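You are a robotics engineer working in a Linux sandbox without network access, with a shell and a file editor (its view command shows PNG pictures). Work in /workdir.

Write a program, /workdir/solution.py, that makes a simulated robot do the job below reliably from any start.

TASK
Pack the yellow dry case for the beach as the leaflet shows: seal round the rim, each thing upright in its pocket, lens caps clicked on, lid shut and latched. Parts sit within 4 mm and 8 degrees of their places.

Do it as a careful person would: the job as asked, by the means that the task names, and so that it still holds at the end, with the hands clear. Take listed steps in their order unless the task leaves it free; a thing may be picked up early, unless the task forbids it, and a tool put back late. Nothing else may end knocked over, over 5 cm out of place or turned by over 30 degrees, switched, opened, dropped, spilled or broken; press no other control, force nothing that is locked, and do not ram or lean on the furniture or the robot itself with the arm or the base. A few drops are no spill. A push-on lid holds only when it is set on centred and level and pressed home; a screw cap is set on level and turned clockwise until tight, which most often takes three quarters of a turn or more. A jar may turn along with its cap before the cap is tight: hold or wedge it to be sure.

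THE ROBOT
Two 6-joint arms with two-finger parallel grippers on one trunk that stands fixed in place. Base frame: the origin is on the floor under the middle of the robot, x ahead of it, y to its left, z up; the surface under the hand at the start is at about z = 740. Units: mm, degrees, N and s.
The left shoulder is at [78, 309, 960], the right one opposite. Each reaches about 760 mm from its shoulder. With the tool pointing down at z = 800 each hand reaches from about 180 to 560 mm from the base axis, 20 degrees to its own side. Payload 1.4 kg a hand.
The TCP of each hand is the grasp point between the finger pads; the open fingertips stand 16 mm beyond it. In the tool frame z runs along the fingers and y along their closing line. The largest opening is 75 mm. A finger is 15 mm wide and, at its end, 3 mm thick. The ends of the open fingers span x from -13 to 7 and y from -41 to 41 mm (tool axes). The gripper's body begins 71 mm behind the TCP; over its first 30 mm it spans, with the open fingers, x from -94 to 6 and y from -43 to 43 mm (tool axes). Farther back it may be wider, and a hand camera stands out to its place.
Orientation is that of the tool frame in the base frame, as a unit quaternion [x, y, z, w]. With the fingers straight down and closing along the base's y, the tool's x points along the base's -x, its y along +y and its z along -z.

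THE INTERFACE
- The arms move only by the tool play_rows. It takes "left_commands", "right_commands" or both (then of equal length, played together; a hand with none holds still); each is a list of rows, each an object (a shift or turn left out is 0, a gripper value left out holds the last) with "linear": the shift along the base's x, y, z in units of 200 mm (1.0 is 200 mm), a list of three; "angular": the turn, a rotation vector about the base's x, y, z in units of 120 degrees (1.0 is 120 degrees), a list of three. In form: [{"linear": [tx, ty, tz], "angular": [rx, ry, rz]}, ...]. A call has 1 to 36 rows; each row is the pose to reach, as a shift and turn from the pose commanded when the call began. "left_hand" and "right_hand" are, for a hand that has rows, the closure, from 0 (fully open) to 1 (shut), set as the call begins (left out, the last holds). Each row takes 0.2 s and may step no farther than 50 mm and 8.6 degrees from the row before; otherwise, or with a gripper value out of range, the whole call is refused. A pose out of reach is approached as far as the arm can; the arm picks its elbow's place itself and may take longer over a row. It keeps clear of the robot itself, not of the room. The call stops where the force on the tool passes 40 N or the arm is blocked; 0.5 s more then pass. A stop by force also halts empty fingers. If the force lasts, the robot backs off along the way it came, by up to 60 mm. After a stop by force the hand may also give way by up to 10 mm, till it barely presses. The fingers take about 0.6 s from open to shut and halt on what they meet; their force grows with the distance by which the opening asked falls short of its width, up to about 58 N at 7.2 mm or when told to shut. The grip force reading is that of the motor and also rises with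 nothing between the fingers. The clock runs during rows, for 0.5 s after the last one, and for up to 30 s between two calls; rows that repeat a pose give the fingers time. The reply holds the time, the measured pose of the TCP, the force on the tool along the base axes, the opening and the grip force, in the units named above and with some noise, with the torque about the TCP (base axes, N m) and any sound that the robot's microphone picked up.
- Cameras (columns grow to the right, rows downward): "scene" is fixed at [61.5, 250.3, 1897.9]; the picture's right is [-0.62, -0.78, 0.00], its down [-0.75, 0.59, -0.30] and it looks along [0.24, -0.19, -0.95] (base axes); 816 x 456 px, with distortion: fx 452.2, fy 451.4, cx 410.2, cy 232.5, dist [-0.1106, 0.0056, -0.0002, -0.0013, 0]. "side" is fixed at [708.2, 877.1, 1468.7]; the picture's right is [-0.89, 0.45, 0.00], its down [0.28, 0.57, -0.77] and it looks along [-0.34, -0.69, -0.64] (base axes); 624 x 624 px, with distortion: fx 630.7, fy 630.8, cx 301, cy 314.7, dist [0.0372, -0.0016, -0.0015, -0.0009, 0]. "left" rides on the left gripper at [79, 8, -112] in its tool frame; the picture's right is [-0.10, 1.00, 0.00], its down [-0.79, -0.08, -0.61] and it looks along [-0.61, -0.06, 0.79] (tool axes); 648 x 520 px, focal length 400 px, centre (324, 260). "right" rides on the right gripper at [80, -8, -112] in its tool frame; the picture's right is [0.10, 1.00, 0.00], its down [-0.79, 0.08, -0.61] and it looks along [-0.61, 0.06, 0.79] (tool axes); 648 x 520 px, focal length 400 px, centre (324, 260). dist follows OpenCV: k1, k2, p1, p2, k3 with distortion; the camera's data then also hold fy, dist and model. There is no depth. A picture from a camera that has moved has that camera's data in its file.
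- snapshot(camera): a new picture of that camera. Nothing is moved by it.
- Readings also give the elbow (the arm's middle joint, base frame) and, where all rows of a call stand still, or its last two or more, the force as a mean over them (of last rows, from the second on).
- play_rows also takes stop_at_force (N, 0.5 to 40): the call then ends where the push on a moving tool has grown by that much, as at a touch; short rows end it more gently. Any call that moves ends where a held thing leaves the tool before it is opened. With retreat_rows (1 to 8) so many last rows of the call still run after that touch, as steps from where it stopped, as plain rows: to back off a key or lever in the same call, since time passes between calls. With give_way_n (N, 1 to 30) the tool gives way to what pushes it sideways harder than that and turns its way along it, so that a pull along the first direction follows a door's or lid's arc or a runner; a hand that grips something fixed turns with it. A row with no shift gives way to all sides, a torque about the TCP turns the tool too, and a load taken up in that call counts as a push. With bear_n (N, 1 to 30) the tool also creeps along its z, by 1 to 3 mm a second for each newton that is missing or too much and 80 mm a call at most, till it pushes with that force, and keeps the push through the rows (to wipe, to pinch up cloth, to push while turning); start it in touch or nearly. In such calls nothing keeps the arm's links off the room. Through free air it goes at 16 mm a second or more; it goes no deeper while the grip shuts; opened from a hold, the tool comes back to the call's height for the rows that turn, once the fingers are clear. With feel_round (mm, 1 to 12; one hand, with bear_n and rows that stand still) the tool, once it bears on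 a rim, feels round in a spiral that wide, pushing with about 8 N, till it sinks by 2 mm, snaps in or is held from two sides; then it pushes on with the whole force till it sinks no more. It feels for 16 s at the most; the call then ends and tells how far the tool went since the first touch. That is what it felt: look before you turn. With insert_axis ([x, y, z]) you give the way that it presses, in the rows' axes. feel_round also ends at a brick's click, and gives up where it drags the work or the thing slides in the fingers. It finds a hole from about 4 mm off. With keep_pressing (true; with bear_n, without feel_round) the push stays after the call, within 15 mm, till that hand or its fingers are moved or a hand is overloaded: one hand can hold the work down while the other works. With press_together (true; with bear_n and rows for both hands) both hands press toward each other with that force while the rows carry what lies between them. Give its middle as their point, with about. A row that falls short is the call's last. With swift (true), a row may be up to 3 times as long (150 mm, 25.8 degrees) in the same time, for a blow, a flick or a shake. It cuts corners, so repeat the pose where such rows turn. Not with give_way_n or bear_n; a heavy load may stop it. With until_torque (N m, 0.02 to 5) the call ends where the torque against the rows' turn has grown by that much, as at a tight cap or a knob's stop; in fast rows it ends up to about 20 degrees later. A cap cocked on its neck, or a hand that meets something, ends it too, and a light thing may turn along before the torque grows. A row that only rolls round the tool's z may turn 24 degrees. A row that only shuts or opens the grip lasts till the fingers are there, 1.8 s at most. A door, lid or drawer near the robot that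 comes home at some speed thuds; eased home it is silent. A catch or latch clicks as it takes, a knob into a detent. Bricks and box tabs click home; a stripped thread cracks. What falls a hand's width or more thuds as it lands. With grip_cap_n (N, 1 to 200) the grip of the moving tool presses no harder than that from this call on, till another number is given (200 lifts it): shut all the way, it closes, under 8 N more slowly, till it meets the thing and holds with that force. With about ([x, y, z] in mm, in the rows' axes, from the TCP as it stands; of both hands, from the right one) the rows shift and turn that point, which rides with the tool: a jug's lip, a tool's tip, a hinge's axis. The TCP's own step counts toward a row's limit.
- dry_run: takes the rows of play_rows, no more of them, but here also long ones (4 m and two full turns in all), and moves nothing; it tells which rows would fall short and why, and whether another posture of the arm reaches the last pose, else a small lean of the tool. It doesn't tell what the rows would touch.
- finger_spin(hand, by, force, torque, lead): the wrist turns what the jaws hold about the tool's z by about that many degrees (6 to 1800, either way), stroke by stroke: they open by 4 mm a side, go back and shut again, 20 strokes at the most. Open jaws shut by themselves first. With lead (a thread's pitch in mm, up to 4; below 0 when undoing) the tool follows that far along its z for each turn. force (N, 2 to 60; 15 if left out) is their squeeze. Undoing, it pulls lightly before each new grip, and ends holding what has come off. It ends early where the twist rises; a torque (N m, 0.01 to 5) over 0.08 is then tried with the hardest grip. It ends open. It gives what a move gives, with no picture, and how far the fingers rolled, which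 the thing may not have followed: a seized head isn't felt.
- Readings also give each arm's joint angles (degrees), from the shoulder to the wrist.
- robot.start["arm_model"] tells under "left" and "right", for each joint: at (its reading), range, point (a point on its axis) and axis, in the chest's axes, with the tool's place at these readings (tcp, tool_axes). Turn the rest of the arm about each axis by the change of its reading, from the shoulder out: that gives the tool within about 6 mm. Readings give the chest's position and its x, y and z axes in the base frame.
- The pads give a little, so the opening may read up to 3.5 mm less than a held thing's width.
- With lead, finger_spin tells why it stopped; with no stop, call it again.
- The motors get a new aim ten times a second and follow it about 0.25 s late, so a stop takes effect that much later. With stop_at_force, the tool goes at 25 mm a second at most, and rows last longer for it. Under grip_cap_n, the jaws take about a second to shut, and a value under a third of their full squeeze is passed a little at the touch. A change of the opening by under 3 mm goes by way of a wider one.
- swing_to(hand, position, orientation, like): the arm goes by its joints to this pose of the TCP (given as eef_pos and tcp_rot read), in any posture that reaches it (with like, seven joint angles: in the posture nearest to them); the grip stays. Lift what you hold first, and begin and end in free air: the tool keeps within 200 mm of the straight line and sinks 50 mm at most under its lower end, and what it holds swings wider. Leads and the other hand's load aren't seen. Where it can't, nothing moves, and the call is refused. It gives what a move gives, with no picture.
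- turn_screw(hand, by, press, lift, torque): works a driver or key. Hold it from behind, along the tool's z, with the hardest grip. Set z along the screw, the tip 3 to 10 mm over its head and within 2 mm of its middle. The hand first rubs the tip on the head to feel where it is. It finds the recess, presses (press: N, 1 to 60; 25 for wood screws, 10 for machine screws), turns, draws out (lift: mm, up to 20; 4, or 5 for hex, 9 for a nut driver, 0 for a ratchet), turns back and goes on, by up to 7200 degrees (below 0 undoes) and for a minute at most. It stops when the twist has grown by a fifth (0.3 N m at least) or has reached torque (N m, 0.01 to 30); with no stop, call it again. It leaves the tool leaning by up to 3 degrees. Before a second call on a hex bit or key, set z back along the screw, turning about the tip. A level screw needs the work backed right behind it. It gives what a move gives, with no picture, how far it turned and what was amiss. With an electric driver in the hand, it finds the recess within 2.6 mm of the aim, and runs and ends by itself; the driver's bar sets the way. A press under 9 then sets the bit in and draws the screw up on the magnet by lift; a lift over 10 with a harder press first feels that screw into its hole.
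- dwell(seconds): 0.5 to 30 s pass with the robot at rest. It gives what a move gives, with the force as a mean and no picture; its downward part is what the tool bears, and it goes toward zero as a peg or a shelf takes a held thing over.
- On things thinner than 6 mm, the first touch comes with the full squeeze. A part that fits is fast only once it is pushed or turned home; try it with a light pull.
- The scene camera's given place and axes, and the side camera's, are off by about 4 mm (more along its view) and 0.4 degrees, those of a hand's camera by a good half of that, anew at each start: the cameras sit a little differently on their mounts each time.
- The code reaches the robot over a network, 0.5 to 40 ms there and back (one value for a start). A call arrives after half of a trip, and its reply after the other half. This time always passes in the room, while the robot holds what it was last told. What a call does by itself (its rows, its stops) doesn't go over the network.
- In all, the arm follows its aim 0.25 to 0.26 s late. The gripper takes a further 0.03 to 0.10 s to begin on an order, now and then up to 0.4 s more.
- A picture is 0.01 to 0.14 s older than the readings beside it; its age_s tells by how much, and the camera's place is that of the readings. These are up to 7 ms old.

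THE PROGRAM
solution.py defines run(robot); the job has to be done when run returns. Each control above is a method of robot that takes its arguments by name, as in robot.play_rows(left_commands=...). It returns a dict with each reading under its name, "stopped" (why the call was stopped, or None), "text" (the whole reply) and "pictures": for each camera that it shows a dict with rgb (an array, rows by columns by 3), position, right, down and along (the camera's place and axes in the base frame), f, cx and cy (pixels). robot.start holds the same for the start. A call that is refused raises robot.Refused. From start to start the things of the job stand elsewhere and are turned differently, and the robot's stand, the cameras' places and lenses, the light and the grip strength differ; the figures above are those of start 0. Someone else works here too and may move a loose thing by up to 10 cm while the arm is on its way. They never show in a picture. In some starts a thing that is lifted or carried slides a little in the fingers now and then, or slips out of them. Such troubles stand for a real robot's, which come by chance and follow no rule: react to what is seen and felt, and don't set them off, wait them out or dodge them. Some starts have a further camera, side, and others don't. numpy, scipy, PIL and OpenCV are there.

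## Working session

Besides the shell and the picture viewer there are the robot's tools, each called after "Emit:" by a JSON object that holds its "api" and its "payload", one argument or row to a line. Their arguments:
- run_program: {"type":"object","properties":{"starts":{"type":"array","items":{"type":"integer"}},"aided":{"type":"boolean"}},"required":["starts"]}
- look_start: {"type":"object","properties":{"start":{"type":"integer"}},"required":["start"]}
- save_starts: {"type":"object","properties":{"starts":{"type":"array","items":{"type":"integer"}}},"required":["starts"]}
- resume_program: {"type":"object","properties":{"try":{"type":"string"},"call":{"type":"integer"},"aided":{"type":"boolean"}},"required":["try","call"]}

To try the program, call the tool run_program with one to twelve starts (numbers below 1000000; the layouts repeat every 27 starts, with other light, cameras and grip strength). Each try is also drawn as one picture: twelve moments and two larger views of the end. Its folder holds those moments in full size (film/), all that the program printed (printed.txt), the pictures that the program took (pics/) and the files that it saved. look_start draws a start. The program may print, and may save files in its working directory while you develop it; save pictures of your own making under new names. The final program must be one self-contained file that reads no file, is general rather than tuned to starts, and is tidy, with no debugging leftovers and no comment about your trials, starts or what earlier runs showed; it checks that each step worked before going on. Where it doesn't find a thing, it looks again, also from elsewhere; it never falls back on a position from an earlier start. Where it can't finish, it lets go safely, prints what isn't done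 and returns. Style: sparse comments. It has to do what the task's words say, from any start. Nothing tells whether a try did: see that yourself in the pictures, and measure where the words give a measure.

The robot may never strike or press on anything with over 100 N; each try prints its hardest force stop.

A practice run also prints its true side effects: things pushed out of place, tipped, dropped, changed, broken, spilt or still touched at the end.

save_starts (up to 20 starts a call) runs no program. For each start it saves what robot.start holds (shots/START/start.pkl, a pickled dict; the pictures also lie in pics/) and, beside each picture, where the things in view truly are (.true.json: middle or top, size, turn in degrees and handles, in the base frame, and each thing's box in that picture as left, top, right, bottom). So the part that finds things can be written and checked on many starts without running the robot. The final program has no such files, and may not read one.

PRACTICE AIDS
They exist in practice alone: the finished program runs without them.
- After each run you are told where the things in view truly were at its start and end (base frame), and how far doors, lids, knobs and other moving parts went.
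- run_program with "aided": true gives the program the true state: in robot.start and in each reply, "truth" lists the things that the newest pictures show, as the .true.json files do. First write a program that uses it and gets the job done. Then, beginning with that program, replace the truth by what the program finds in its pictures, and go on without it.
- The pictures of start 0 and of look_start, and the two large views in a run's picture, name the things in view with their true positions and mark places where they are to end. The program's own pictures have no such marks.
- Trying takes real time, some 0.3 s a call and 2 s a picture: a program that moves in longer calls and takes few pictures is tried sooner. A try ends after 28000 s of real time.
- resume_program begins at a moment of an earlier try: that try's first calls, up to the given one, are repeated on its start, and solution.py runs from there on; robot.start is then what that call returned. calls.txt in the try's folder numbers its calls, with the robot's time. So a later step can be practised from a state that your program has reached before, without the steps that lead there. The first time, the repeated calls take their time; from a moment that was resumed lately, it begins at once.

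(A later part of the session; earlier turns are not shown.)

```bash
cd /workdir && cat src/g_grasp.py
```

```text
# ---------------------------------------------------------------- choosing grasps

# How far (lean, twist) the pads may be off a thing's faces; closing then draws it into line.
SQUARE = [(0, 0)]
SKEWS = (SQUARE, [(lean, twist) for lean in (0, -4, 4, -8, 8) for twist in (0, -12, 12)],
         [(lean, twist) for lean in (0, -12, 12, -16, 16, -20, 20) for twist in (0, -12, 12, -24, 24)])
PASS_COST = 4.0


def way_out(poses, distance, upward=1.0):
    """The poses drawn back along the fingers and, by that weight, upward."""
    out = np.multiply(UP, upward) - poses[..., :3, 2]
    moved = poses.copy()
    moved[..., :3, 3] += distance * out / norm(out, axis=-1, keepdims=True)
    return moved


def dipped(x, y, z, yaw, tilt):
    """The tool pose whose fingertips reach down to z."""
    return tool((x, y, z + max(16 * np.cos(tilt * RAD) + a * np.sin(tilt * RAD) for a in (7, -6))), yaw, tilt)


def tipped(x, y, z, tilt):
    """The same with the fingertips, rather than the TCP, over x and y."""
    return dipped(x - 11 * np.sin(tilt * RAD), y, z, 0, tilt)


def columns(rows):
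    return tuple(np.array(column) for column in zip(*rows))


def clears_palm(name, grasp):
    return Thing(name, None).balls(inv(grasp))[:, 2].min() > -46


def seal_grasps():
    rows = []
    for tilt, side in itertools.product(range(-20, 66, 5), (-1, 1)):
        for face, wall, stations in ((0, 89.8, (-105, -70, -35, 0, 40, 80)), (90, 132.9, (-64, -46, -28, 28, 55))):
            rows += [(rot(2, face) @ tipped(along, side * wall, 4.5, tilt), 6, 0, (tilt / 32) ** 2 + ((along + 30) / 45) ** 2)
                     for along in stations]
    return columns(rows)


@lru_cache
def top_grasps(name, lean=0):
    """Tool poses in the thing's frame, its extent across and along the pads, and a cost."""
    if name == "seal":
        return seal_grasps()
    shape, rows = SHAPES[name], []
    faces = (0, 90) if name in ("battery", "card reader") else (0, 180) if shape.turn == 360 else (0,)
    depths = (-5.5,) if "cap" in name else (10, 6) if "lens" in name else (-2, -6) if name == "card" else (8, 2, -4)
    pivot = shift(z=shape.height * (0.3 if shape.turn == 360 else 0.7))
    for face, (rank, depth), tilt in itertools.product(faces, enumerate(depths), range(-45, 76, 5)):
        length, width = shape.size[:2][::-1 if face == 90 else 1]
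        for along in (0, -15, -30, -45, 20) if length > 60 else (0,):
            G = dipped(along, 0, shape.height - depth - 16, 0, tilt)
            if abs(along) < length / 2 - 5 and clears_palm(name, rot(2, face) @ G):
                cost = (tilt / 32) ** 2 + 0.5 * rank ** 2 + (along / 22) ** 2 + 0.3 * (width > length)
                spread = 2 * (shape.height - pivot[2, 3]) * np.sin(abs(lean) * RAD)
                rows.append((rot(2, face) @ pivot @ rot(0, lean) @ inv(pivot) @ G, width + spread, length, cost))
    return columns(rows)


@lru_cache
def all_grasps(name):
    """Tool poses, widths and costs of the grasps from every side."""
    shape, rows = SHAPES[name], []
    for rest, face, tilt in itertools.product(shape.rests, (0, 90, 180, 270), range(-30, 46, 15)):
        back = inv(rot(2, face) @ rest)
        length, width, height = shape.size @ abs(back[:3, :3])
        if width > 67 or (shape.is_round and abs(back[0, 1]) < 0.5):
            continue
        is_rolling = shape.is_round and abs(back[2, 0]) > 0.5
        depths = [height / 2 + 7] if is_rolling else sorted({min(depth, height - 1.2) for depth in (11, 20)})
        reach = 0 if shape.is_round and not is_rolling else max(0.4 * length - 4, 0)
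        for depth, along in itertools.product(depths, sorted({-reach, 0, reach})):
            G = back @ tipped(along, 0, height - depth, tilt)
            cost = (tilt / 60) ** 2 + (along / 40) ** 2 + 8 / depth
            if clears_palm(name, G):
                rows += [(rot(2, turn) @ G, width, cost) for turn in range(0, 180 if shape.is_round else 1, 30)]
    return columns(rows)


def pose_costs(arm, poses, openings, solids, rise, upward=1.0, enough=7.0, leaves=True):
    """What it costs to work at each pose and to leave it; infinite where the arm cannot."""
    openings = np.broadcast_to(openings, len(poses))
    stations = [poses, way_out(poses, 20, upward), way_out(poses, HOVER, upward), shift(z=rise) @ poses][:4 if leaves else 1]
    free = np.min([arm.slack(P) for P in stations], 0)
    room = np.where(free > 2.5, enough, -1.0)
    for P, opening in itertools.product(stations, np.unique(openings)):
        k = np.flatnonzero((room > 0.5) & (openings == opening))
        if len(k):
            room[k] = np.minimum(room[k], arm_clearance(arm.hand, ik(arm.hand, P[k]), opening, solids, None, enough))
    cost = (np.maximum(14 - free, 0) / 8) ** 2 + ((enough - room) / 5.5) ** 2
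    return np.where((room > 0.5) & (openings < 80), cost, np.inf)


def cheapest(costs, count):
    order = np.argsort(costs)[:count]
    return order[np.isfinite(costs[order])]


class Hold:
    """A hand's grasp of a thing: the tool's pose in the thing's frame, and the same before the fingers close.

    The goal is where this grasp puts the thing; the meeting is where it takes the thing from the other hand.
    """

    def __init__(self, arm, thing, grasp, width, cost, goal=None):
        self.arm, self.thing, self.width, self.cost, self.goal = arm, thing, width, cost, goal
        self.grasp = self.reach = grasp
        self.opening = min(width + 14, 75)
        self.meeting, self.first_grasp, self.views = None, None, []

    @property
    def is_held(self):
        return self.first_grasp is not None and max(self.width - 5, 0.5) < self.arm.opening < self.width + 5

    @property
    def load(self):
        return self.thing.balls(inv(self.grasp))

    @property
    def pose(self):
        return self.arm.pose @ inv(self.grasp)


class Access:
    """For each top grasp of a thing at T: the arm's cheapest tool pose, the opening it needs, and the cost."""

    def __init__(self, arm, thing, T, solids, spare, rise, skews=SQUARE):
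        self.arm, self.thing, self.T = arm, thing, T
        self.grasps, self.widths = top_grasps(thing.name)[:2]
        self.cost = np.full(len(self.grasps), np.inf)
        self.poses, self.openings = np.zeros_like(self.grasps), np.zeros(len(self.grasps))
        turn = thing.shape.turn
        for (lean, twist), upward in itertools.product(skews, (1.0,) if skews is SQUARE else (1.0, 0.0)):
            if twist and turn != 180:
                continue
            G, width, length, cost = top_grasps(thing.name, lean)
            poses = T @ rot(2, np.arange(0, 360, turn or 15) + twist)[:, None] @ G
            opening = width + spare + length * np.sin(abs(twist) * RAD)
            costs = pose_costs(arm, poses.reshape(-1, 4, 4), np.tile(opening, len(poses)), solids, rise, upward)
            costs = costs.reshape(len(poses), -1) + cost / 2 + 0.6 * abs(lean) + 0.15 * abs(twist) + thing.misgivings(poses)
            k = np.flatnonzero(costs.min(0) < self.cost)
            self.cost[k], self.openings[k], self.poses[k] = costs.min(0)[k], opening[k], poses[costs.argmin(0)[k], k]

    def taking(self, k, give=None):
        hold = Hold(self.arm, self.thing, self.grasps[k], self.widths[k], self.cost[k])
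        hold.reach, hold.opening = inv(self.T) @ self.poses[k], min(self.openings[k], 75)
        if give:
            hold.goal, hold.cost = give.poses[k] @ inv(hold.grasp), hold.cost + give.cost[k]
        return hold

    def givings(self):
        turns = rot(2, np.arange(0, 360, self.thing.shape.turn or 30))
        return [Hold(self.arm, self.thing, G, self.widths[k], self.cost[k], self.poses[k] @ inv(G))
                for k in self.varied(40) for G in turns @ self.grasps[k]]

    def varied(self, count):
        """The cheapest grasps, leaving out those that are much like a cheaper one."""
        kept = []
        for k in cheapest(self.cost, 400):
            if len(kept) < count and all(norm(gap(self.grasps[k], self.grasps[j])) > 12 for j in kept):
                kept.append(k)
        return kept


def lying_holds(world, thing, solids):
    grasps, widths, costs = all_grasps(thing.name)
    poses = thing.T @ grasps
    k = np.flatnonzero(poses[:, 2, 2] < -0.3)
    holds = []
    for arm in world.arms:
        total = costs[k] + thing.misgivings(poses[k]) + 2 + 2 * poses[k, 2, 2]
        total += pose_costs(arm, poses[k], widths[k] + 10, solids, world.sunk(thing) + 6)
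        holds += [Hold(arm, thing, grasps[k[j]], widths[k[j]], total[j]) for j in cheapest(total, 10)]
    for hold in holds:
        hold.opening = min(hold.width + 10, 75)
    return holds


def pass_costs(hold, options):
    """What it costs each of the other hand's holds to take over; infinite where the grippers are in each other's way."""
    grasps = inv(hold.grasp) @ np.array([option.grasp for option in options])
    widths = np.array([option.width for option in options])
    solids = hand_solids(np.eye(4), hold.width)
    room = np.where(grasps[:, 2, 2] < 0.4, 14.0, -1.0)
    stations = [(grasps @ shift(z=-d), 14) for d in (0, 20, 45)] + [(shift(z=d) @ grasps, 0) for d in (0, 20, 45)]
    for (P, spare), width in itertools.product(stations, np.unique(widths)):
        k = np.flatnonzero((room > 3) & (widths == width))
        room[k] = np.minimum(room[k], clearance(moved_balls(P[k], hand_balls(width + spare)), solids, 14.0))
    return np.where(room > 3, [option.cost for option in options] + ((14 - room) / 6) ** 2 + PASS_COST, np.inf)


def plan_meeting(world, hold, onward, solids):
    """A pose, low and if possible beside the case, in which the thing can change hands; or None."""
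    turns = np.tile(np.eye(4), (3000, 1, 1))
    turns[:, :3, :3] = Rotation.random(len(turns), random_state=0).as_matrix()
    across = turns[:, 1] @ (hold.grasp - onward.grasp)[:, 2] * SIGN[hold.arm.hand]
    turns = turns[np.argsort(-across)[:500]] @ shift(z=-hold.thing.shape.height / 2)
    T = np.vstack([shift(x, y, TABLE_Z + z) @ turns for x in (300, 380, 460) for y in (-160, -80, 0, 80, 160)
                   for z in (110, 160, 220)])
    stations = [(h, T @ h.grasp @ shift(z=-d)) for h in (hold, onward) for d in (0, HOVER)]
    free = np.min([h.arm.slack(P) for h, P in stations], 0)
    cost = (np.maximum(20 - free, 0) / 8) ** 2 + (T[:, 2, 3] + np.maximum(world.front_x + 60 - T[:, 0, 3], 0)) / 60
    cost -= np.minimum(norm(T[:, :2, 3] - world.case[:2, 3], axis=1), 220) / 100
    k = cheapest(np.where(free > 8, cost, np.inf), 600)
    for h, P in stations:
        k = k[arm_clearance(h.arm.hand, ik(h.arm.hand, P[k]), h.opening, solids, h.load) > 22]
    for j in k[:40]:
        giver = arm_solids(hold.arm.hand, ik(hold.arm.hand, stations[0][1][j]), hold.width)
        balls = arm_balls(onward.arm.hand, [ik(onward.arm.hand, P[j]) for _, P in stations[2:]], onward.opening)
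        if min(clearance(balls, giver[:3]).min(), clearance(balls[:, -13:], giver).min()) > 18:
            return T[j]
    return None


def plan_passes(world, firsts, gives, solids, limit):
    """The cheapest run of holds that starts with one of the first and ends at the goal; or None."""
    thing, order = gives[0].thing, itertools.count()
    to_come = {world.other(give.arm): PASS_COST + min(give.cost.min(), PASS_COST + min(g.cost.min() for g in gives))
               for give in gives}
    options = {give.arm: (give.givings(), [Hold(give.arm, thing, *row) for row in zip(*all_grasps(thing.name))])
               for give in gives}
    queue = sorted((hold.cost + to_come[hold.arm], next(order), [hold]) for hold in firsts)
    for _ in range(70):
        if not queue or queue[0][0] >= limit:
            break
        *earlier, hold = chain = heapq.heappop(queue)[2]
        if earlier:
            hold.meeting = plan_meeting(world, earlier[-1], hold, solids)
            if hold.meeting is None:
                continue
            if hold.goal is not None:
                return chain
        for group in filter(None, options[world.other(hold.arm)]):
            costs = pass_costs(hold, group)
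            for k in cheapest(costs, 3):
                onward = copy(group[k])
                onward.cost = hold.cost + costs[k]
                hope = onward.cost + (to_come[onward.arm] if onward.goal is None else 0) - 1.5 * len(chain)
                heapq.heappush(queue, (hope, next(order), chain + [onward]))
    return None


def plan_holds(world, thing, goal, rise):
    """The holds, hand after hand, that bring the thing to its goal; or None."""
    solids = world.fixtures([thing])
    for skews in (SQUARE, [(-3, 0), (3, 0)]):
        gives = [Access(arm, thing, goal, solids, 4, rise, skews) for arm in world.arms]
        if min(give.cost.min() for give in gives) < np.inf:
            break
    for skews in SKEWS if lean_of(thing.T) < 40 else ():
        takes = [Access(arm, thing, thing.T, solids, 12, world.sunk(thing) + 6, skews) for arm in world.arms]
        direct = [take.taking(k, give) for take, give in zip(takes, gives) for k in cheapest(take.cost + give.cost, 1)]
        chain = sorted(direct, key=lambda hold: hold.cost)[:1]
        limit = chain[0].cost - 4 if chain else np.inf
        if thing.name != "seal" and limit > PASS_COST:
            chain = plan_passes(world, [take.taking(k) for take in takes for k in take.varied(12)], gives, solids, limit) or chain
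        if chain:
            return chain
    return None if thing.name == "seal" else plan_passes(world, lying_holds(world, thing, solids), gives, solids, np.inf)
```

```bash
cd /workdir && cat src/h_pack.py
```

```text
# ---------------------------------------------------------------- taking and setting down

# Offsets, along and across the pads, at which a thing is tried on its pocket; a fresh look comes before each round.
PROBES = [[(0, 0)], [(0, 0), (1.8, 0), (-1.8, 0)], [(0, 1.5), (0, -1.5), (3.4, 0), (-3.4, 0)],
          [(1.8, 1.5), (-1.8, -1.5), (1.8, -1.5), (-1.8, 1.5), (5, 0), (-5, 0)]]


def view_tool(view):
    return view.T @ inv(view.mount)


def take(world, hold):
    """Looks at the thing from above its grasp, grips it and lifts it clear. False if it stands elsewhere now."""
    arm, thing = hold.arm, hold.thing
    world.park(world.other(arm))
    planned = thing.T
    wide = min(hold.opening + 25, 75)
    hover = arm.retreat(planned @ hold.reach, world.solids(arm), hold.opening)
    if arm_clearance(arm.hand, ik(arm.hand, hover), wide, world.solids(arm))[0] < 8:
        wide = hold.opening
    arm.travel(hover, world.solids(arm), wide)
    view = arm.look()
    fit = world.spot(view, thing, 0, arm)
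    if not fit:
        world.seek(world.find("stand") if world.sunk(thing) else thing)
        return False
    world.put(thing, fit.T)
    world.check_others(view, arm, thing)
    if thing.shape.is_round:
        thing.T = thing.T @ rot(2, yaw_of(inv(thing.T) @ planned))
    grip = thing.T @ hold.reach
    others = world.solids(arm, [thing])
    if norm(gap(planned, thing.T)) > 12 or arm_clearance(arm.hand, ik(arm.hand, grip), hold.opening, others)[0] < -2.5:
        NOTE("elsewhere", d=gap(planned, thing.T))
        return False
    arm.move(nudged(grip, gap(planned @ hold.reach, hover) * 0.75), 8, hold.opening)
    if not arm.move(grip, 7):
        arm.settle(grip, 0.8, 2)
    NOTE("at grip", miss=gap(arm.pose, grip))
    if norm(gap(arm.pose, grip)[:3]) > 5:
        raise Setback("the fingers met something at the %s" % thing.name)
    slid = gap(inv(hold.reach), inv(arm.pose) @ thing.T) * (1, 0, 1, 0, 1, 0)
    arm.grip(0, 5)
    hold.origin = thing.T
    hold.grasp = hold.first_grasp = inv(nudged(inv(hold.grasp), slid))
    NOTE("gripped", width=arm.opening, slid=slid, force=arm.state[arm.hand + "_grip_force"])
    check_grip(hold)
    lifted = shift(z=world.sunk(thing) + 6) @ grip
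    arm.move(lifted, 4, hold=0)
    check_grip(hold)
    arm.move(arm.retreat(lifted, others, hold.width, hold.load, 35), 10)
    check_grip(hold)
    fit_held(world, hold, arm.look())
    return True


def check_grip(hold):
    if not hold.is_held:
        raise Setback("the %s is not in the fingers" % hold.thing.name)


def fit_held(world, hold, view):
    """Finds how the thing sits between the pads, from all pictures since it last slid there."""
    thing, pads = hold.thing, shift(z=10)
    is_seal = thing.name == "seal"
    near, far = ((1.5, 0.2, 1, 1, 1, 0.5), (4, 0.3, 3, 6, 6, 1)) if is_seal else ((1.5, 0.1, 1, 0.1, 1, 0.1), (4, 0, 4, 0, 9, 0))
    source = shape_source(view, thing.shape, world.screens(hold.arm, [thing]), view_tool(view), GREY if is_seal else None)
    hold.views = hold.views[-2:] * (not is_seal) + [source]
    fit = Fit(hold.views, inv(hold.first_grasp), near, pads)
    kept, slid = (Fit([source], fit.T, spread, pads) for spread in (np.multiply(near, 0.1), far))
    NOTE("held", name=thing.name, kept=round(kept.quality, 2), slid=round(slid.quality, 2), d=fit.step @ fit.basis, wide=(slid.step @ slid.basis)[::2], fit=fit)
    if slid.quality > max(kept.quality + 0.18, 0.6):
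        NOTE("SLID", name=thing.name, fit=slid)
        fit, hold.first_grasp, hold.views = slid, inv(slid.T), [source]
    hold.grasp = inv(fit.T)


def look_in_case(world, hold):
    """One picture that shows both the held thing and the case; gives the case's pose."""
    arm, thing = hold.arm, hold.thing
    view = arm.look()
    fit_held(world, hold, view)
    fit = world.fit_case(view, Thing(thing.name, hold.pose).solids(), [thing])
    return world.correct(arm, copy(view), fit) if fit else world.case


def aligned(hold, goal):
    """The tool pose that puts the thing at the goal; a round one keeps the turn it has."""
    if hold.thing.shape.is_round:
        goal = goal @ rot(2, yaw_of(inv(goal) @ hold.pose))
    return goal @ hold.grasp


def back_off(world, arm, opening):
    arm.relax()
    arm.grip(opening, 4)
    arm.move(arm.retreat(arm.pose, world.solids(arm), arm.asked + 3), 7)


def let_go(world, hold, spare=4.0):
    hold.thing.T, hold.first_grasp = hold.pose, None
    back_off(world, hold.arm, max(hold.width, hold.arm.opening) + spare)


def set_down(world, hold, goal):
    arm, thing = hold.arm, hold.thing
    solids = world.solids(arm, [thing])
    arm.travel(arm.retreat(shift(z=8) @ goal @ hold.grasp, solids, hold.width, hold.load, 25), solids, load=hold.load, pace=30)
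    check_grip(hold)
    fit_held(world, hold, arm.look())
    arm.move(aligned(hold, shift(z=5) @ goal), 8)
    arm.settle(aligned(hold, shift(z=5) @ goal), 0.8, 2)
    arm.creep((0, 0, -9), 2)
    check_grip(hold)
    let_go(world, hold, 14)
    thing.T = flat(*thing.T[:2, 3], yaw_of(thing.T))


def bring_over(world, hold, mouth):
    """Carries the thing to a little above the mouth, a pose in the case's frame."""
    arm = hold.arm
    solids = world.solids(arm, [hold.thing])

    def merit(rise):
        T = shift(z=rise) @ world.case @ mouth @ hold.grasp
        room = arm_clearance(arm.hand, ik(arm.hand, T), hold.width, solids, hold.load)[0]
        return min(room, 16) + 10 * min(arm.slack(T), 3)

    rise = max(range(8, 50, 4), key=merit)
    arm.travel(shift(z=rise) @ world.case @ mouth @ hold.grasp, solids, load=hold.load, pace=30)
    check_grip(hold)
    seen = look_in_case(world, hold) @ mouth
    arm.settle(aligned(hold, shift(z=rise) @ seen), 2, 1)
    arm.settle(aligned(hold, shift(z=6) @ seen), 1, 1)


def press_home(arm, step, clicks, most):
    """Presses step by step until a click is heard or the command leads the arm by that much."""
    for _ in range(9):
        if arm.clicks > clicks or norm(gap(arm.read, arm.command)[:3]) > most or arm.creep(step, 2):
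            break
        NOTE("press", lead=gap(arm.read, arm.command), f=arm.force)
    return arm.clicks > clicks


def try_mouth(hold, mouth, offset, sway):
    """Lowers the thing lightly into the mouth and on home; lifts it again and gives False if it sticks."""
    arm, depth = hold.arm, DEPTHS[hold.thing.name]

    def sunk():
        check_grip(hold)
        return -(inv(mouth) @ hold.pose)[2, 3]

    aside = shift(*apply(rot(2, yaw_of(arm.pose @ rot(2, 90))), (*offset[::-1], 0)))
    arm.settle(aside @ aligned(hold, shift(z=3) @ mouth), 0.4, 3)
    NOTE("over", off=log6(inv(mouth) @ hold.pose), lead=gap(arm.read, arm.command))
    above, clicks = arm.command, arm.clicks
    arm.sway((0, 0, -9.5), sway, 24)
    NOTE("down", off=log6(inv(mouth) @ hold.pose), lead=gap(arm.read, arm.command))
    if "cap" in hold.thing.name:
        if sunk() > 1.5 and press_home(arm, (0, 0, -4), clicks, 14):
            return True
    elif sunk() > 3:
        arm.sway((0, 0, -6), 0.8, 10)
        if sunk() > 7:
            arm.sway((0, 0, sunk() - depth - 3), 0.6, 12)
            NOTE("home", off=log6(inv(mouth) @ hold.pose), lead=gap(arm.read, arm.command))
            if sunk() > depth - 4:
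                return True
    arm.play(arm.line(shift(z=3) @ above, 3))
    arm.sync()
    return False


def insert(world, hold):
    """Lines the thing up over its pocket, or a cap over its lens, and puts it home."""
    arm = hold.arm
    place = inv(world.case) @ hold.goal @ shift(z=DEPTHS[hold.thing.name])
    for k, offsets in enumerate(PROBES):
        if k:
            arm.creep((0, 0, 6), 4, hold=0)
            hold.views = []
        bring_over(world, hold, place)
        mouth = look_in_case(world, hold) @ place
        if any(try_mouth(hold, mouth, offset, 1.6 if k else 1.0) for offset in offsets):
            let_go(world, hold)
            return
    raise Setback("the %s does not go in" % hold.thing.name)


def lay_seal(world, hold):
    """Starts the seal over the rim, its far side first, as deep as the inner finger allows, and lets it slide down."""
    arm = hold.arm
    place = inv(world.case) @ hold.goal @ shift(z=DEPTHS["seal"])
    bring_over(world, hold, place)
    for height in (4, 2.5):
        mouth = look_in_case(world, hold) @ place
        arm.settle(aligned(hold, shift(z=height) @ mouth), 0.25)
        NOTE("over", off=log6(inv(mouth) @ hold.pose), lead=gap(arm.read, arm.command))
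    arm.sway((0, 0, -8), 0.8, 30, 0.3)
    for _ in range(3):
        NOTE("down", off=log6(inv(mouth) @ hold.pose), lead=gap(arm.read, arm.command))
        miss = gap(arm.pose, aligned(hold, mouth))
        if miss[2] < 3 and hold.is_held:
            arm.sway(miss * (1, 1, 0, 0, 0, 1), 2, 24, 0.6)
    let_go(world, hold, 10)


def seat_seal(world, seal):
    """Takes the seal by the tab at its higher end and works that end down."""
    lies = inv(world.case) @ seal.T
    place = flat(0, 0, yaw_of(lies) - wrap(yaw_of(lies), 180), LEDGE_Z)
    solids = world.fixtures([seal]) + Thing("seal", world.case @ place).solids()[:4]
    end, yaw, tilt = np.mgrid[-150:151:300, 0:181:180, -30:46:5].reshape(3, -1)
    grasps = np.array([dipped(x, 0, 4, *turn) for x, *turn in zip(end - 11 * np.sin(tilt * RAD) * np.cos(yaw * RAD), yaw, tilt)])
    costs = np.array([pose_costs(arm, world.case @ place @ grasps, np.full(len(grasps), 29), solids, 20)
                      for arm in world.arms]) + (tilt / 32) ** 2 - end * lies[2, 0]
    which, k = np.unravel_index(costs.argmin(), costs.shape)
    if not np.isfinite(costs.min()):
        raise Setback("no hand gets at the seal's tabs")
    arm, grasp = world.arms[which], grasps[k]
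    NOTE("plan", name="tab", hand=arm.hand, end=end[k], tilt=tilt[k], lies=log6(inv(place) @ lies))
    world.park(world.other(arm))
    arm.travel(arm.retreat(seal.T @ grasp, world.solids(arm), 29), world.solids(arm), 29)
    view = arm.look()
    fit = world.fit_case(view)
    case = world.correct(arm, view, fit) if fit else world.case
    arm.move(case @ lies @ grasp, 7)
    arm.settle(case @ lies @ grasp, 0.8, 2)
    arm.grip(13, 5)
    home = case @ place @ grasp
    high = gap(home, arm.pose)[2]
    arm.settle(shift(z=high) @ home, 0.4, 2)
    arm.sway((0, 0, -high - 4), 2, 35, 0.5)
    NOTE("down", off=gap(home, arm.pose), lead=gap(arm.read, arm.command))
    back_off(world, arm, 29)


def is_seated(world, arm, thing, place):
    """Looks whether the thing sits right down in its place, a pose in the case's frame, and notes where it is."""
    is_seal = thing.name == "seal"
    play, allowed = ((0.5, 0.5, 0.1, 0.1, 0.1, 0.2), 3) if is_seal else ((0.7, 0.7, 0.5, 3, 2, 0.7), 10)
    thing.T = world.case @ place
    for attempt in range(2):
        if attempt or is_seal:
            view, case = world.view_case(apply(place, (0, 0, 15)), arm)
        else:
            view = arm.look()
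            fit = world.fit_case(view)
            case = fit.T if fit else world.case
        source = shape_source(view, thing.shape, world.screens(arm, [thing]), ground=FOAM if is_seal else None)
        fits = [Fit([source], case @ shift(z=rise) @ place, spread) for rise, spread in (
            (0, play), (6, (1, 1, 5, 2, 2, 0.7)), (16, (2, 2, 5, 2, 2, 1)))]
        best = max(fits, key=lambda f: f.quality + (0.12 if is_seal else 0.25) * (f is fits[0]))
        high = (thing.balls(inv(case) @ best.T) - thing.balls(place))[:, 2].max()
        NOTE("inspect", name=thing.name, qs=np.array([100 * f.quality for f in fits]), high=round(high, 1), fit=best)
        if best.quality > 0.45 and high < allowed:
            return True
    if best.quality > 0.45:
        thing.T = world.case @ inv(case) @ best.T
    return False


def choose_hold(world, place, patience):
    name, x, y, z = place
    for attempt in range(2):
        goal = world.case @ shift(x, y, LIP_Z - DEPTHS[name] if name == "seal" else z)
        holds = [plan_hold(world, thing, goal, DEPTHS[name] + 6, patience) for thing in world.loose if thing.name == name]
        if any(holds):
            return min(filter(None, holds), key=lambda h: h.cost)
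        if not attempt:
            # The open lid overhangs the table; upright, it narrows the room over the case.
            Flap(world).move_to([LID_UPRIGHT if world.lid > 110 else LID_OPEN - 2])
    raise Setback("no hand can bring the %s to its place" % name)


def recover(world, hold):
    """Frees the hand after a setback and finds the thing again."""
    arm, thing = hold.arm, hold.thing
    if hold.is_held:
        arm.move(shift(z=30) @ arm.pose, 5)
        set_down(world, hold, hold.origin)
    else:
        if hold.first_grasp is not None:
            thing.T = flat(*hold.pose[:2, 3], yaw_of(hold.pose))
        back_off(world, arm, hold.opening)
        NOTE("ck", world=world)
        NOTE("lost", view=world.look_at(thing.centre, 300, [thing])[1].T[:3, 3])
    world.seek(thing)


def pack(world, place):
    """Brings one thing to its place, by way of the table if it needs another grasp."""
    relays = 0
    for _ in range(9):
        hold = choose_hold(world, place, 3 * relays)
        arm, thing = hold.arm, hold.thing
        NOTE("plan", name=thing.name, hand=arm.hand, cost=round(hold.cost, 1), last=hold.is_last, tilt=round(180 - lean_of(hold.grasp)))
        seat = flat(*place[1:3], yaw_of(inv(world.case) @ hold.goal), place[3])
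        try:
            if not take(world, hold):
                continue
            relays += not hold.is_last
            if not hold.is_last and thing.name != "card":
                set_down(world, hold, hold.goal)
                continue
            (lay_seal if thing.name == "seal" else insert)(world, hold)
        except Setback as trouble:
            NOTE("SETBACK", why=str(trouble))
            recover(world, hold)
            continue
        is_home = is_seated(world, arm, thing, seat)
        for _ in range(3 * (thing.name == "seal")):
            if not is_home:
                seat_seal(world, thing)
                is_home = is_seated(world, arm, thing, seat)
        if is_home and hold.is_last:
            world.loose.remove(thing)
            world.filled.append(place)
            NOTE("ck", world=world)
            return
    raise Setback("the %s does not stay in its place" % place[0])
```

```bash
cd /workdir && cat src/i_close.py dev/rec.py dev/skip.py feas.py mkw.py res.py g.sh ed.py; cat lib.py mk.py
```

```text
# ---------------------------------------------------------------- lid and latches

class Flap:
    """The lid or a latch. It is held across its width, so that it can pivot between the pads."""

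    def __init__(self, world, side=0):
        self.world, self.side, self.name = world, side, "latch" if side else "lid"
        self.point, self.width = ((0, -5, 49), 30) if side else ((0, -105, 52), 44)

    @property
    def angle(self):
        return self.world.latches[self.side] if self.side else self.world.lid

    @angle.setter
    def angle(self, angle):
        if self.side:
            self.world.latches[self.side] = angle
        else:
            self.world.lid = angle

    def frame(self, angle):
        return latch_frame(self.side, angle) if self.side else lid_frame(angle)

    def tool(self, angle, yaw, tilt):
        return self.world.case @ tool(apply(self.frame(angle), self.point), yaw, tilt) @ shift(z=-10)

    def angle_at(self, T):
        """Its angle when the pads hold it with the tool at T."""
        angles = np.arange(-10, 130, 0.5)
        points = (self.world.case @ self.frame(angles) @ [*self.point, 1])[:, :3]
        return angles[norm(points - apply(T, (0, 0, 10)), axis=1).argmin()]

    def plan(self, arm, end):
        """The cheapest run of the tool's tilt along the arc: (cost, yaw, angles, tilts)."""
        start, tilts = self.angle, np.arange(-30, 111, 2.5)
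        angles = np.linspace(start, end, int(abs(end - start) / 8) + 2)
        change = (tilts[:, None] - tilts) / 5
        plans = []
        for yaw in (90, -90):
            total, before = None, []
            for k, self.angle in enumerate(angles):
                poses, around = self.tool(self.angle, yaw, tilts), self.world.fixtures()
                cost = pose_costs(arm, poses, np.full(len(tilts), self.width + 12), around, 0, 0, 5, k in (0, len(angles) - 1))
                cost += (tilts / 150) ** 2
                if k:
                    ways = total + np.where(abs(change) > 3, np.inf, 0.05 * change ** 2)
                    before.append(ways.argmin(1))
                    cost += ways.min(1)
                total = cost
            path = [total.argmin()]
            for back in before[::-1]:
                path.insert(0, back[path[0]])
            plans.append((total.min(), yaw, angles, tilts[path]))
        self.angle = start
        return min(plans, key=lambda p: p[0])

    def sighting(self, arm):
        """How far the lid's handle is seen off its reckoned place."""
        T = self.world.case @ self.frame(self.angle)
        fit = Fit([shape_source(arm.look(), LID)], T, (2.5, 2.5, 4, 0.3, 0.3, 0.3), T @ shift(*self.point))
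        NOTE("handle", d=fit.step @ fit.basis, fit=fit)
        return apply(fit.T, self.point) - apply(T, self.point) if fit.quality > 0.45 else np.zeros(3)

    def swing(self, arm, yaw, angles, tilts):
        """Follows a plan, and presses a latch on until it clicks; tells whether the flap got there."""
        world, clicks, opening = self.world, arm.clicks, self.width + 14
        world.park(world.other(arm))
        arm.travel(way_out(self.tool(angles[0], yaw, tilts[0]), 45, 0), world.solids(arm), opening)
        off = np.zeros(3) if self.side else self.sighting(arm)
        stations = np.arange(4 * len(angles) - 3) / 4
        fine = [np.interp(stations, range(len(angles)), values) for values in (angles, tilts)]
        poses = [shift(*off * angle / angles[0]) @ self.tool(angle, yaw, tilt) for angle, tilt in zip(*fine)]

        def follows():
            return abs(arm.opening - self.width) < 2 and norm(gap(arm.read, arm.command)[:3]) < 24

        is_fine = not arm.move(poses[0], 6) and norm(gap(arm.pose, poses[0])[:3]) < 7
        if is_fine:
            arm.settle(poses[0], 0.8, 2)
            arm.grip(self.width - 3.4, 5)
        for first in range(1, len(poses), 8):
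            is_fine = is_fine and follows() and not arm.play([arm.aim(T) for T in poses[first:first + 8]]) and follows()
            if is_fine:
                self.angle = self.angle_at(arm.pose)
            NOTE("swing", ok=is_fine, at=self.angle, lead=gap(arm.read, arm.command)[:3] @ world.case[:3, :3], width=arm.opening)
        if is_fine and self.side:
            press_home(arm, world.case[:3, 1] * 3, clicks, 28)
        arm.relax()
        arm.grip(opening, 4)
        arm.move(way_out(arm.pose, 45, 0), 8)
        return arm.clicks > clicks if self.side else is_fine

    def move_to(self, ends):
        """Takes the flap to the first of these angles that a hand can follow it to."""
        for end in ends:
            (cost, *plan), arm = min(((self.plan(arm, end), arm) for arm in self.world.arms), key=lambda p: p[0][0])
            if np.isfinite(cost):
                NOTE("plan", name=self.name, hand=arm.hand, end=end, yaw=plan[0], tilts=plan[2][[0, -1]])
                return self.swing(arm, *plan)
        raise Setback("no hand can follow the %s" % self.name)


def colours_at(view, points):
    """The colours at those of the points that the view shows."""
    seen = view.sees(points)
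    return View.sample(view.image, view.project(points))[seen]


def shut_lid(world):
    handle = np.array(list(itertools.product(range(-16, 17, 4), (-106, -102, -98), [56])))
    for attempt in range(4):
        try:
            world.view_case((0, 20, LIP_Z))
            Flap(world).move_to(range(0, 40, 3))
        except Setback as trouble:
            NOTE("SETBACK", why=str(trouble))
            pass
        left_at, world.lid = world.lid, 0
        try:
            view, case = world.view_case((0, -70, LIP_Z))
            colours = colours_at(view, apply(case, handle))
            if len(colours) and np.mean(colours[:, 0] > 1.8 * colours[:, 2]) > 0.7:
                return
        except Setback:
            pass
        world.lid = left_at if left_at > 70 and attempt % 2 == 0 else LID_OPEN
    raise Setback("the lid does not shut")


def latch_angle(world, side):
    """The widest angle at which a view from above shows the latch's black tip."""
    view, case = world.view_case((side * 55, -105, 45))
    tip = np.array(list(itertools.product(range(-10, 11, 4), [-5], (47, 50))))
    for angle in range(LATCH_OPEN, 0, -5):
        colours = colours_at(view, apply(case @ latch_frame(side, angle), tip))
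        if len(colours) and np.mean(colours.max(1) < 0.48) > 0.6:
            return angle
    return 0


def shut_latch(world, side):
    latch = Flap(world, side)
    for _ in range(4):
        if latch.move_to((0, 4, 8, 12)):
            latch.angle = 0
            return
        latch.angle = max(latch_angle(world, side), 5)
        NOTE("latch", angle=latch.angle)
    raise Setback("a latch does not catch")


# ---------------------------------------------------------------- the job

def run(robot):
    world = World(robot)
    try:
        world.survey()
        NOTE("ck", world=world)
        finish(world)
    except (Setback, robot.Refused) as trouble:
        missing = [place[0] for place in PLACES if place not in world.filled]
        missing += ["lid"] * bool(world.lid) + ["latch" for angle in world.latches.values() if angle]
        print("Stopped: %s. Not done: %s." % (trouble, ", ".join(missing)))
    for arm in world.arms:
        try:
            world.park(arm)
        except Setback as trouble:
            print("The %s arm stays where it is: %s." % (arm.hand, trouble))


def finish(world):
    for place in PLACES:
        if place not in world.filled:
            pack(world, place)
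    shut_lid(world)
    for side in (-1, 1):
        shut_latch(world, side)
    print("The case is packed, shut and latched.")


import pickle as _pk, time as _tm, traceback as _tb, sys as _sys, copy as _cp
np.set_printoptions(precision=1,suppress=True,linewidth=250)
_NM={'wide lens':'wide lens','macro lens':'macro lens','large lens cap':'large cap','small lens cap':'small cap','orange power bank':'power bank','spare phone':'phone','spare battery':'battery','silica gel canister':'canister','pocket card reader':'card reader','camera card':'card','case seal':'seal','dry case':'case','slotted block':'stand'}
def _tT(t): return flat(*t['centre'][:2],t['yaw'],t['foot_top_z'][0])
class Rec:
    """records calls"""
    def __init__(s,robot):
        s._r=robot; s.start=robot.start; s.Refused=robot.Refused; s.log=[]; s.n=0; s.out=open('o.txt','w')
    def __getattr__(s,name):
        def f(**k):
            s.n+=1
            try: r=getattr(s._r,name)(**k)
            except s.Refused as e: s.log.append(dict(n=s.n,call=name,args=k,refused=str(e))); print(s.n,'REFUSED',e,file=s.out); raise
            s.log.append(dict(n=s.n,call=name,args=k,reply={a:(b if a!='pictures' else {c:{x:y for x,y in p.items() if x!='rgb'} for c,p in b.items()}) for a,b in r.items()}))
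            ex=[x for x in r['text'].split('\n') if not x.startswith(('left_','right_','chest','t:','taken','stops so far')) and 'joints allow' not in x]
            if ex and name!='snapshot': print(s.n,'TEXT',' | '.join(ex)[:260],file=s.out,flush=True)
            return r
        return f
def NOTE(tag,fit=None,world=None,**k):
    e=dict(n=REC.n,tag=tag,**k);s=' '.join(f'{a}={str(b).replace("np.float64","")}' for a,b in k.items())
    if fit:
        s+=f' q={fit.quality:.2f}/{fit.count}';e['T']=fit.sources[0][1]@fit.T;e['eye']=fit.sources[0][0].T
        e['marks']=[(x.uv.astype(np.float32),*np.float32(x.measure(3))) for x in fit.sights(fit.step)]
    if world:
        w=_cp.copy(world);w.robot=w.scene=w.state=None
        e['world']=_cp.deepcopy(dict(vars(w),arms=[{a:b for a,b in vars(x).items() if a not in('robot','state')} for x in w.arms],loose=[(t.name,t.T) for t in w.loose]))
    REC.log.append(e);print(REC.n,tag,' '.join(s.split()).replace('[ ','['),file=REC.out,flush=True)
def restore(robot,d):
    w=World(robot)
    for k,v in d.items():
        if k not in('robot','scene','state','arms','loose'): setattr(w,k,v)
    for a,x in zip(w.arms,d['arms']): vars(a).update(x)
    w.loose=[Thing(*t) for t in d['loose']]
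    return w
_run=globals().get('run')
def run(robot):
    global REC
    REC=Rec(robot); t=_tm.process_time()
    try: globals().get('main',_run)(REC)
    except Exception: _tb.print_exc(limit=-4,file=_sys.stdout);_tb.print_exc(limit=-4,file=REC.out)
    finally: print(REC.n,'cpu',round(_tm.process_time()-t),file=REC.out,flush=True);_pk.dump(dict(start=robot.start,log=REC.log),open('log.pkl','wb'))

def finish(world):
    for place in PLACES:
        if place not in world.filled:
            try: pack(world, place)
            except Setback as t:
                NOTE("SKIP",why=str(t)); print("SKIP",t)
                if 'lens' in place[0]: return
    shut_lid(world)
    for side in (-1, 1):
        shut_latch(world, side)
    print("done")
from mkw import *
for s in map(int,sys.argv[1:]) if sys.argv[1:] else range(27):
    w=world(s);out=[]
    for place in PLACES:
        name,x,y,z=place;goal=w.case@shift(x,y,LIP_Z-2 if name=='seal' else z);th=w.find(name)
        if th is None: w.filled.append(place);continue
        t=time.time();ch=plan_holds(w,th,goal,DEPTHS[name]+6);t=time.time()-t
        if not ch: out.append(name+' NONE')
        elif len(ch)>1 or ch[-1].cost>6:
            out.append(f"{name[:6]} c={ch[-1].cost:.0f} t={t:.0f} skew={norm(gap(ch[0].reach,ch[0].grasp)[3:]):.0f} "+' '.join(f"{h.arm.hand[0]}{180-lean_of(h.grasp):.0f}/{h.width:.0f}"+('' if h.meeting is None else str(h.meeting[:3,3].round().astype(int))) for h in ch))
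        w.loose.remove(th);w.filled.append(place)
    print(s,' | '.join(out),flush=True)
from lib import *
import os
def world(s):
    class R: start=shot(s)
    w=World(R)
    for a in w.arms:
        P=park_pose(a.hand);w.state[a.hand+'_eef_pos']=P[:3,3];w.state[a.hand+'_tcp_rot']=Rotation.from_matrix(P[:3,:3]).as_quat()
    for t in truth(s):
        n=NM.get(t['name'])
        if n=='case': w.case=tT(t)
        elif n and n!='stand': w.loose.append(Thing(n,tT(t)))
        if n=='phone': w.loose.append(Thing('stand',tT(t)@shift(0,-25,-6)))
    LF=[(553,-248,-94),(744,-379,-93),(690,-308,-94),(680,-187,-99),(702,-153,-97),(741,-301,-93),(670,-210,-97),(693,-332,-91),(656,-192,-90),(749,-232,-96),(693,-425,-90),(629,-383,-87),(760,-204,-96),(658,-393,-83),(598,-305,-99),(630,-367,-87),(758,-228,-96),(633,-179,-92),(650,-283,-95),(584,-219,-86),(580,-320,-86),(682,-322,-93),(650,-205,-86),(718,-164,-97),(681,-236,-104),(693,-276,-80),(742,-364,-92)]
    w.front_x=min(t.T[0,3] for t in w.loose);w.leaflet=flat(*LF[s]);w.wall_y=min(-520,min(t.T[1,3] for t in w.loose)-235)
    return w
import sys,base64,glob,pickle
# res.py RUN CALL devfile : builds solution.py resuming with the checkpoint at that call
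from lib import loadrun
D=loadrun(sys.argv[1]);e=[e for e in D['log'] if e.get('world') and e['n']<=int(sys.argv[2])][-1]
s=''.join(open(f).read() for f in sorted(glob.glob('src/*.py'))+['dev/rec.py',sys.argv[3]])
open('solution.py','w').write(s+'\nimport base64\nCK=_pk.loads(base64.b64decode(%r))\n'%base64.b64encode(pickle.dumps(e['world'])))
print(D['dir'],'call',e['n'])
#!/bin/bash
# g.sh RUN : the unusual lines of each start
for d in /workdir/runs/$1*; do echo "== $(basename $d)"; awk '
/ plan /{ if(p!="" && ($1-n>33 || odd)) print p" ["$1-n"]" buf; p=$0; n=$1; buf=""; odd=($0~/last=False|name=tab/); next}
/SETBACK|SLID|SKIP|moved|elsewhere|REFUSED|Error|latch angle|found/ || (/TEXT/ && !/heard: (snap|click)$/){ if(p=="") print; else {buf=buf"\n    "substr($0,1,130); odd=1}}
/cpu/{print p buf; print}' $d/o.txt | cut -c1-150; done
import glob
def sub(a,b,n=1):
    F=[f for f in sorted(glob.glob('/workdir/src/*.py')) if a in open(f).read()]
    assert len(F)==1 or (F and n!=1),(F,a[:70])
    for f in F:
        s=open(f).read();assert n!=1 or s.count(a)==1,(s.count(a),a[:70]);open(f,'w').write(s.replace(a,b))
def redef(name,new):
    """replaces a whole def/class, named by its first line's start"""
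    F=[f for f in sorted(glob.glob('/workdir/src/*.py')) if '\n'+name in open(f).read()];assert len(F)==1,(F,name)
    L=open(F[0]).read().split('\n');I=[k for k,l in enumerate(L) if l.startswith(name)];assert len(I)==1,name
    i=I[0];ind=len(name)-len(name.lstrip());j=i+1
    while j<len(L) and (not L[j].strip() or len(L[j])-len(L[j].lstrip())>ind): j+=1
    while not L[j-1].strip(): j-=1
    if not new: i-=1 if ind else 2
    open(F[0],'w').write('\n'.join(L[:i]+(new.strip('\n').split('\n') if new else [])+L[j:]))
import glob,pickle,time,sys,json
_src=''.join(open(f).read() for f in sorted(glob.glob('/workdir/src/*.py')))
open('/tmp/_all.py','w').write(_src)
exec(compile(_src,'/tmp/_all.py','exec'))
from mont import *
from lsd import truth
np.set_printoptions(precision=2,suppress=True,linewidth=170)
NM={'wide lens':'wide lens','macro lens':'macro lens','large lens cap':'large cap','small lens cap':'small cap','orange power bank':'power bank','spare phone':'phone','spare battery':'battery','silica gel canister':'canister','pocket card reader':'card reader','camera card':'card','case seal':'seal','dry case':'case','slotted block':'stand'}
def tT(t): return flat(*t['centre'][:2],t['yaw'],t['foot_top_z'][0])
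def shot(s): return pickle.load(open(f'/workdir/shots/{s}/start.pkl','rb'))
def drawfit(f,k=0,size=330,pad=14):
    v=f.sources[k][0];ss=[s for s in f.sights(f.step) if s.view is v]
    if not ss: return cv2.resize(gam(v.picture['rgb']),(size,size))
    s=ss[0];o,w=s.measure(3);lo,hi=s.uv.min(0)-pad,s.uv.max(0)+pad;z=size/(hi-lo).max();c=(lo+hi)/2
    A=np.array([[-z,0,size/2+z*c[0]],[0,-z,size/2+z*c[1]]]);im=cv2.warpAffine(gam(v.picture['rgb'],.65),A,(size,size),flags=cv2.INTER_CUBIC)
    for u,e,ww in zip(s.uv@A[:,:2].T+A[:,2],o,w): cv2.circle(im,tuple((u*8).round().astype(int)),6,(0,255,0) if abs(e)<.8 and ww>.3 else (255,0,0),-1,cv2.LINE_AA,3)
    return im
def loadrun(name):
    d=sorted(glob.glob(f'/workdir/runs/{name}*'))[-1];D=pickle.load(open(d+'/log.pkl','rb'));D['dir']=d;D['calls']={e['n']:e for e in D['log'] if 'call' in e}
    return D
def getpic(D,n):
    if 'files' not in D:
        F=sorted((f for f in glob.glob(D['dir']+'/pics/*.png') if not f.split('/')[-1].startswith('000_')),key=lambda f:int(f.split('/')[-1].split('_')[0]))
        N=[k for k,e in D['calls'].items() if e.get('reply',{}).get('pictures')];D['files']=dict(zip(N[::-1],F[::-1]))
    c,p=list(D['calls'][n]['reply']['pictures'].items())[0]
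    return dict(p,rgb=cv2.imread(D['files'][n])[:,:,::-1].copy())
class Replay:
    """feeds recorded replies back in order"""
    class Refused(Exception): pass
    class End(BaseException): pass
    def __init__(s,D,upto=10**9): s.D=D;s.start=D['start'];s.n=0;s.upto=upto;s.log=[]
    def note(s,*a,**k): pass
    def __getattr__(s,name):
        def f(**k):
            s.n+=1;e=s.D['calls'].get(s.n)
            if e is None or s.n>s.upto or e['call']!=name: raise s.End(s.n,name)
            r=dict(e['reply'])
            if r.get('pictures'): r['pictures']={list(r['pictures'])[0]:getpic(s.D,s.n)}
            return r
        return f
def state_at(D,n):
    while n>0 and 'left_eef_pos' not in D['calls'][n].get('reply',{}): n-=1
    return D['calls'][n]['reply'] if n else D['start']
def snaps(D): return [(n,e['args']['camera']) for n,e in D['calls'].items() if e['call']=='snapshot']
def NOTE(*a,**k): pass
def restore(D,n=10**9):
    d=[e for e in D['log'] if e.get('world') and e['n']<=n][-1]['world'];w=World(Replay(D))
    for k,v in d.items():
        if k not in('robot','scene','state','arms','loose'): setattr(w,k,v)
    for a,x in zip(w.arms,d['arms']): vars(a).update(x)
    w.loose=[Thing(*t) for t in d['loose']]
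    return w
def viewat(D,w,n):
    w.state.update(state_at(D,n));a=w.arms[D['calls'][n]['args']['camera']=='right'];return a,a.view_of(getpic(D,n))
from lib import *
# usage: mk.py RUN tagprefix n1 n2 ... : draws the marks of fits
def marks(D,e,size=440,pad=25,full=False):
    n=max(k for k,c in snaps(D) if k<=e['n']);im=gam(getpic(D,n)['rgb'],.65)
    if not e.get('marks'): return cv2.resize(im[::-1,::-1],(size,size*520//648))
    uv,o,w=e['marks'][0];lo,hi=(np.array([0,0]),np.array([648,520])) if full else (uv.min(0)-pad,uv.max(0)+pad);z=size/(hi-lo).max();c=(lo+hi)/2
    A=np.array([[-z,0,size/2+z*c[0]],[0,-z,size/2+z*c[1]]]);im=cv2.warpAffine(im,A,(size,size),flags=cv2.INTER_CUBIC)
    for u,x,ww in zip(uv@A[:,:2].T+A[:,2],o,w): cv2.circle(im,tuple((u*8).round().astype(int)),7,(0,255,0) if abs(x)<.8 and ww>.3 else (255,0,0),-1,cv2.LINE_AA,3)
    return im
if __name__=='__main__':
    D=loadrun(sys.argv[1]);N=[int(a) for a in sys.argv[3:] if a.isdigit()];full='full' in sys.argv
    E=[e for e in D['log'] if e.get('tag','').startswith(sys.argv[2]) and (not N or e['n'] in N)]
    nm=[a[5:] for a in sys.argv if a.startswith('name=')]
    if nm: E=[e for e in E if nm[0] in e.get('name','')]
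    E=E[:12];size=600 if len(E)<3 else 440 if len(E)<7 else 340
    mont([marks(D,e,size,full=full) for e in E],min(len(E),3 if len(E)<7 else 4),labels=[f"{e['n']} {e.get('name','')}" for e in E])
```

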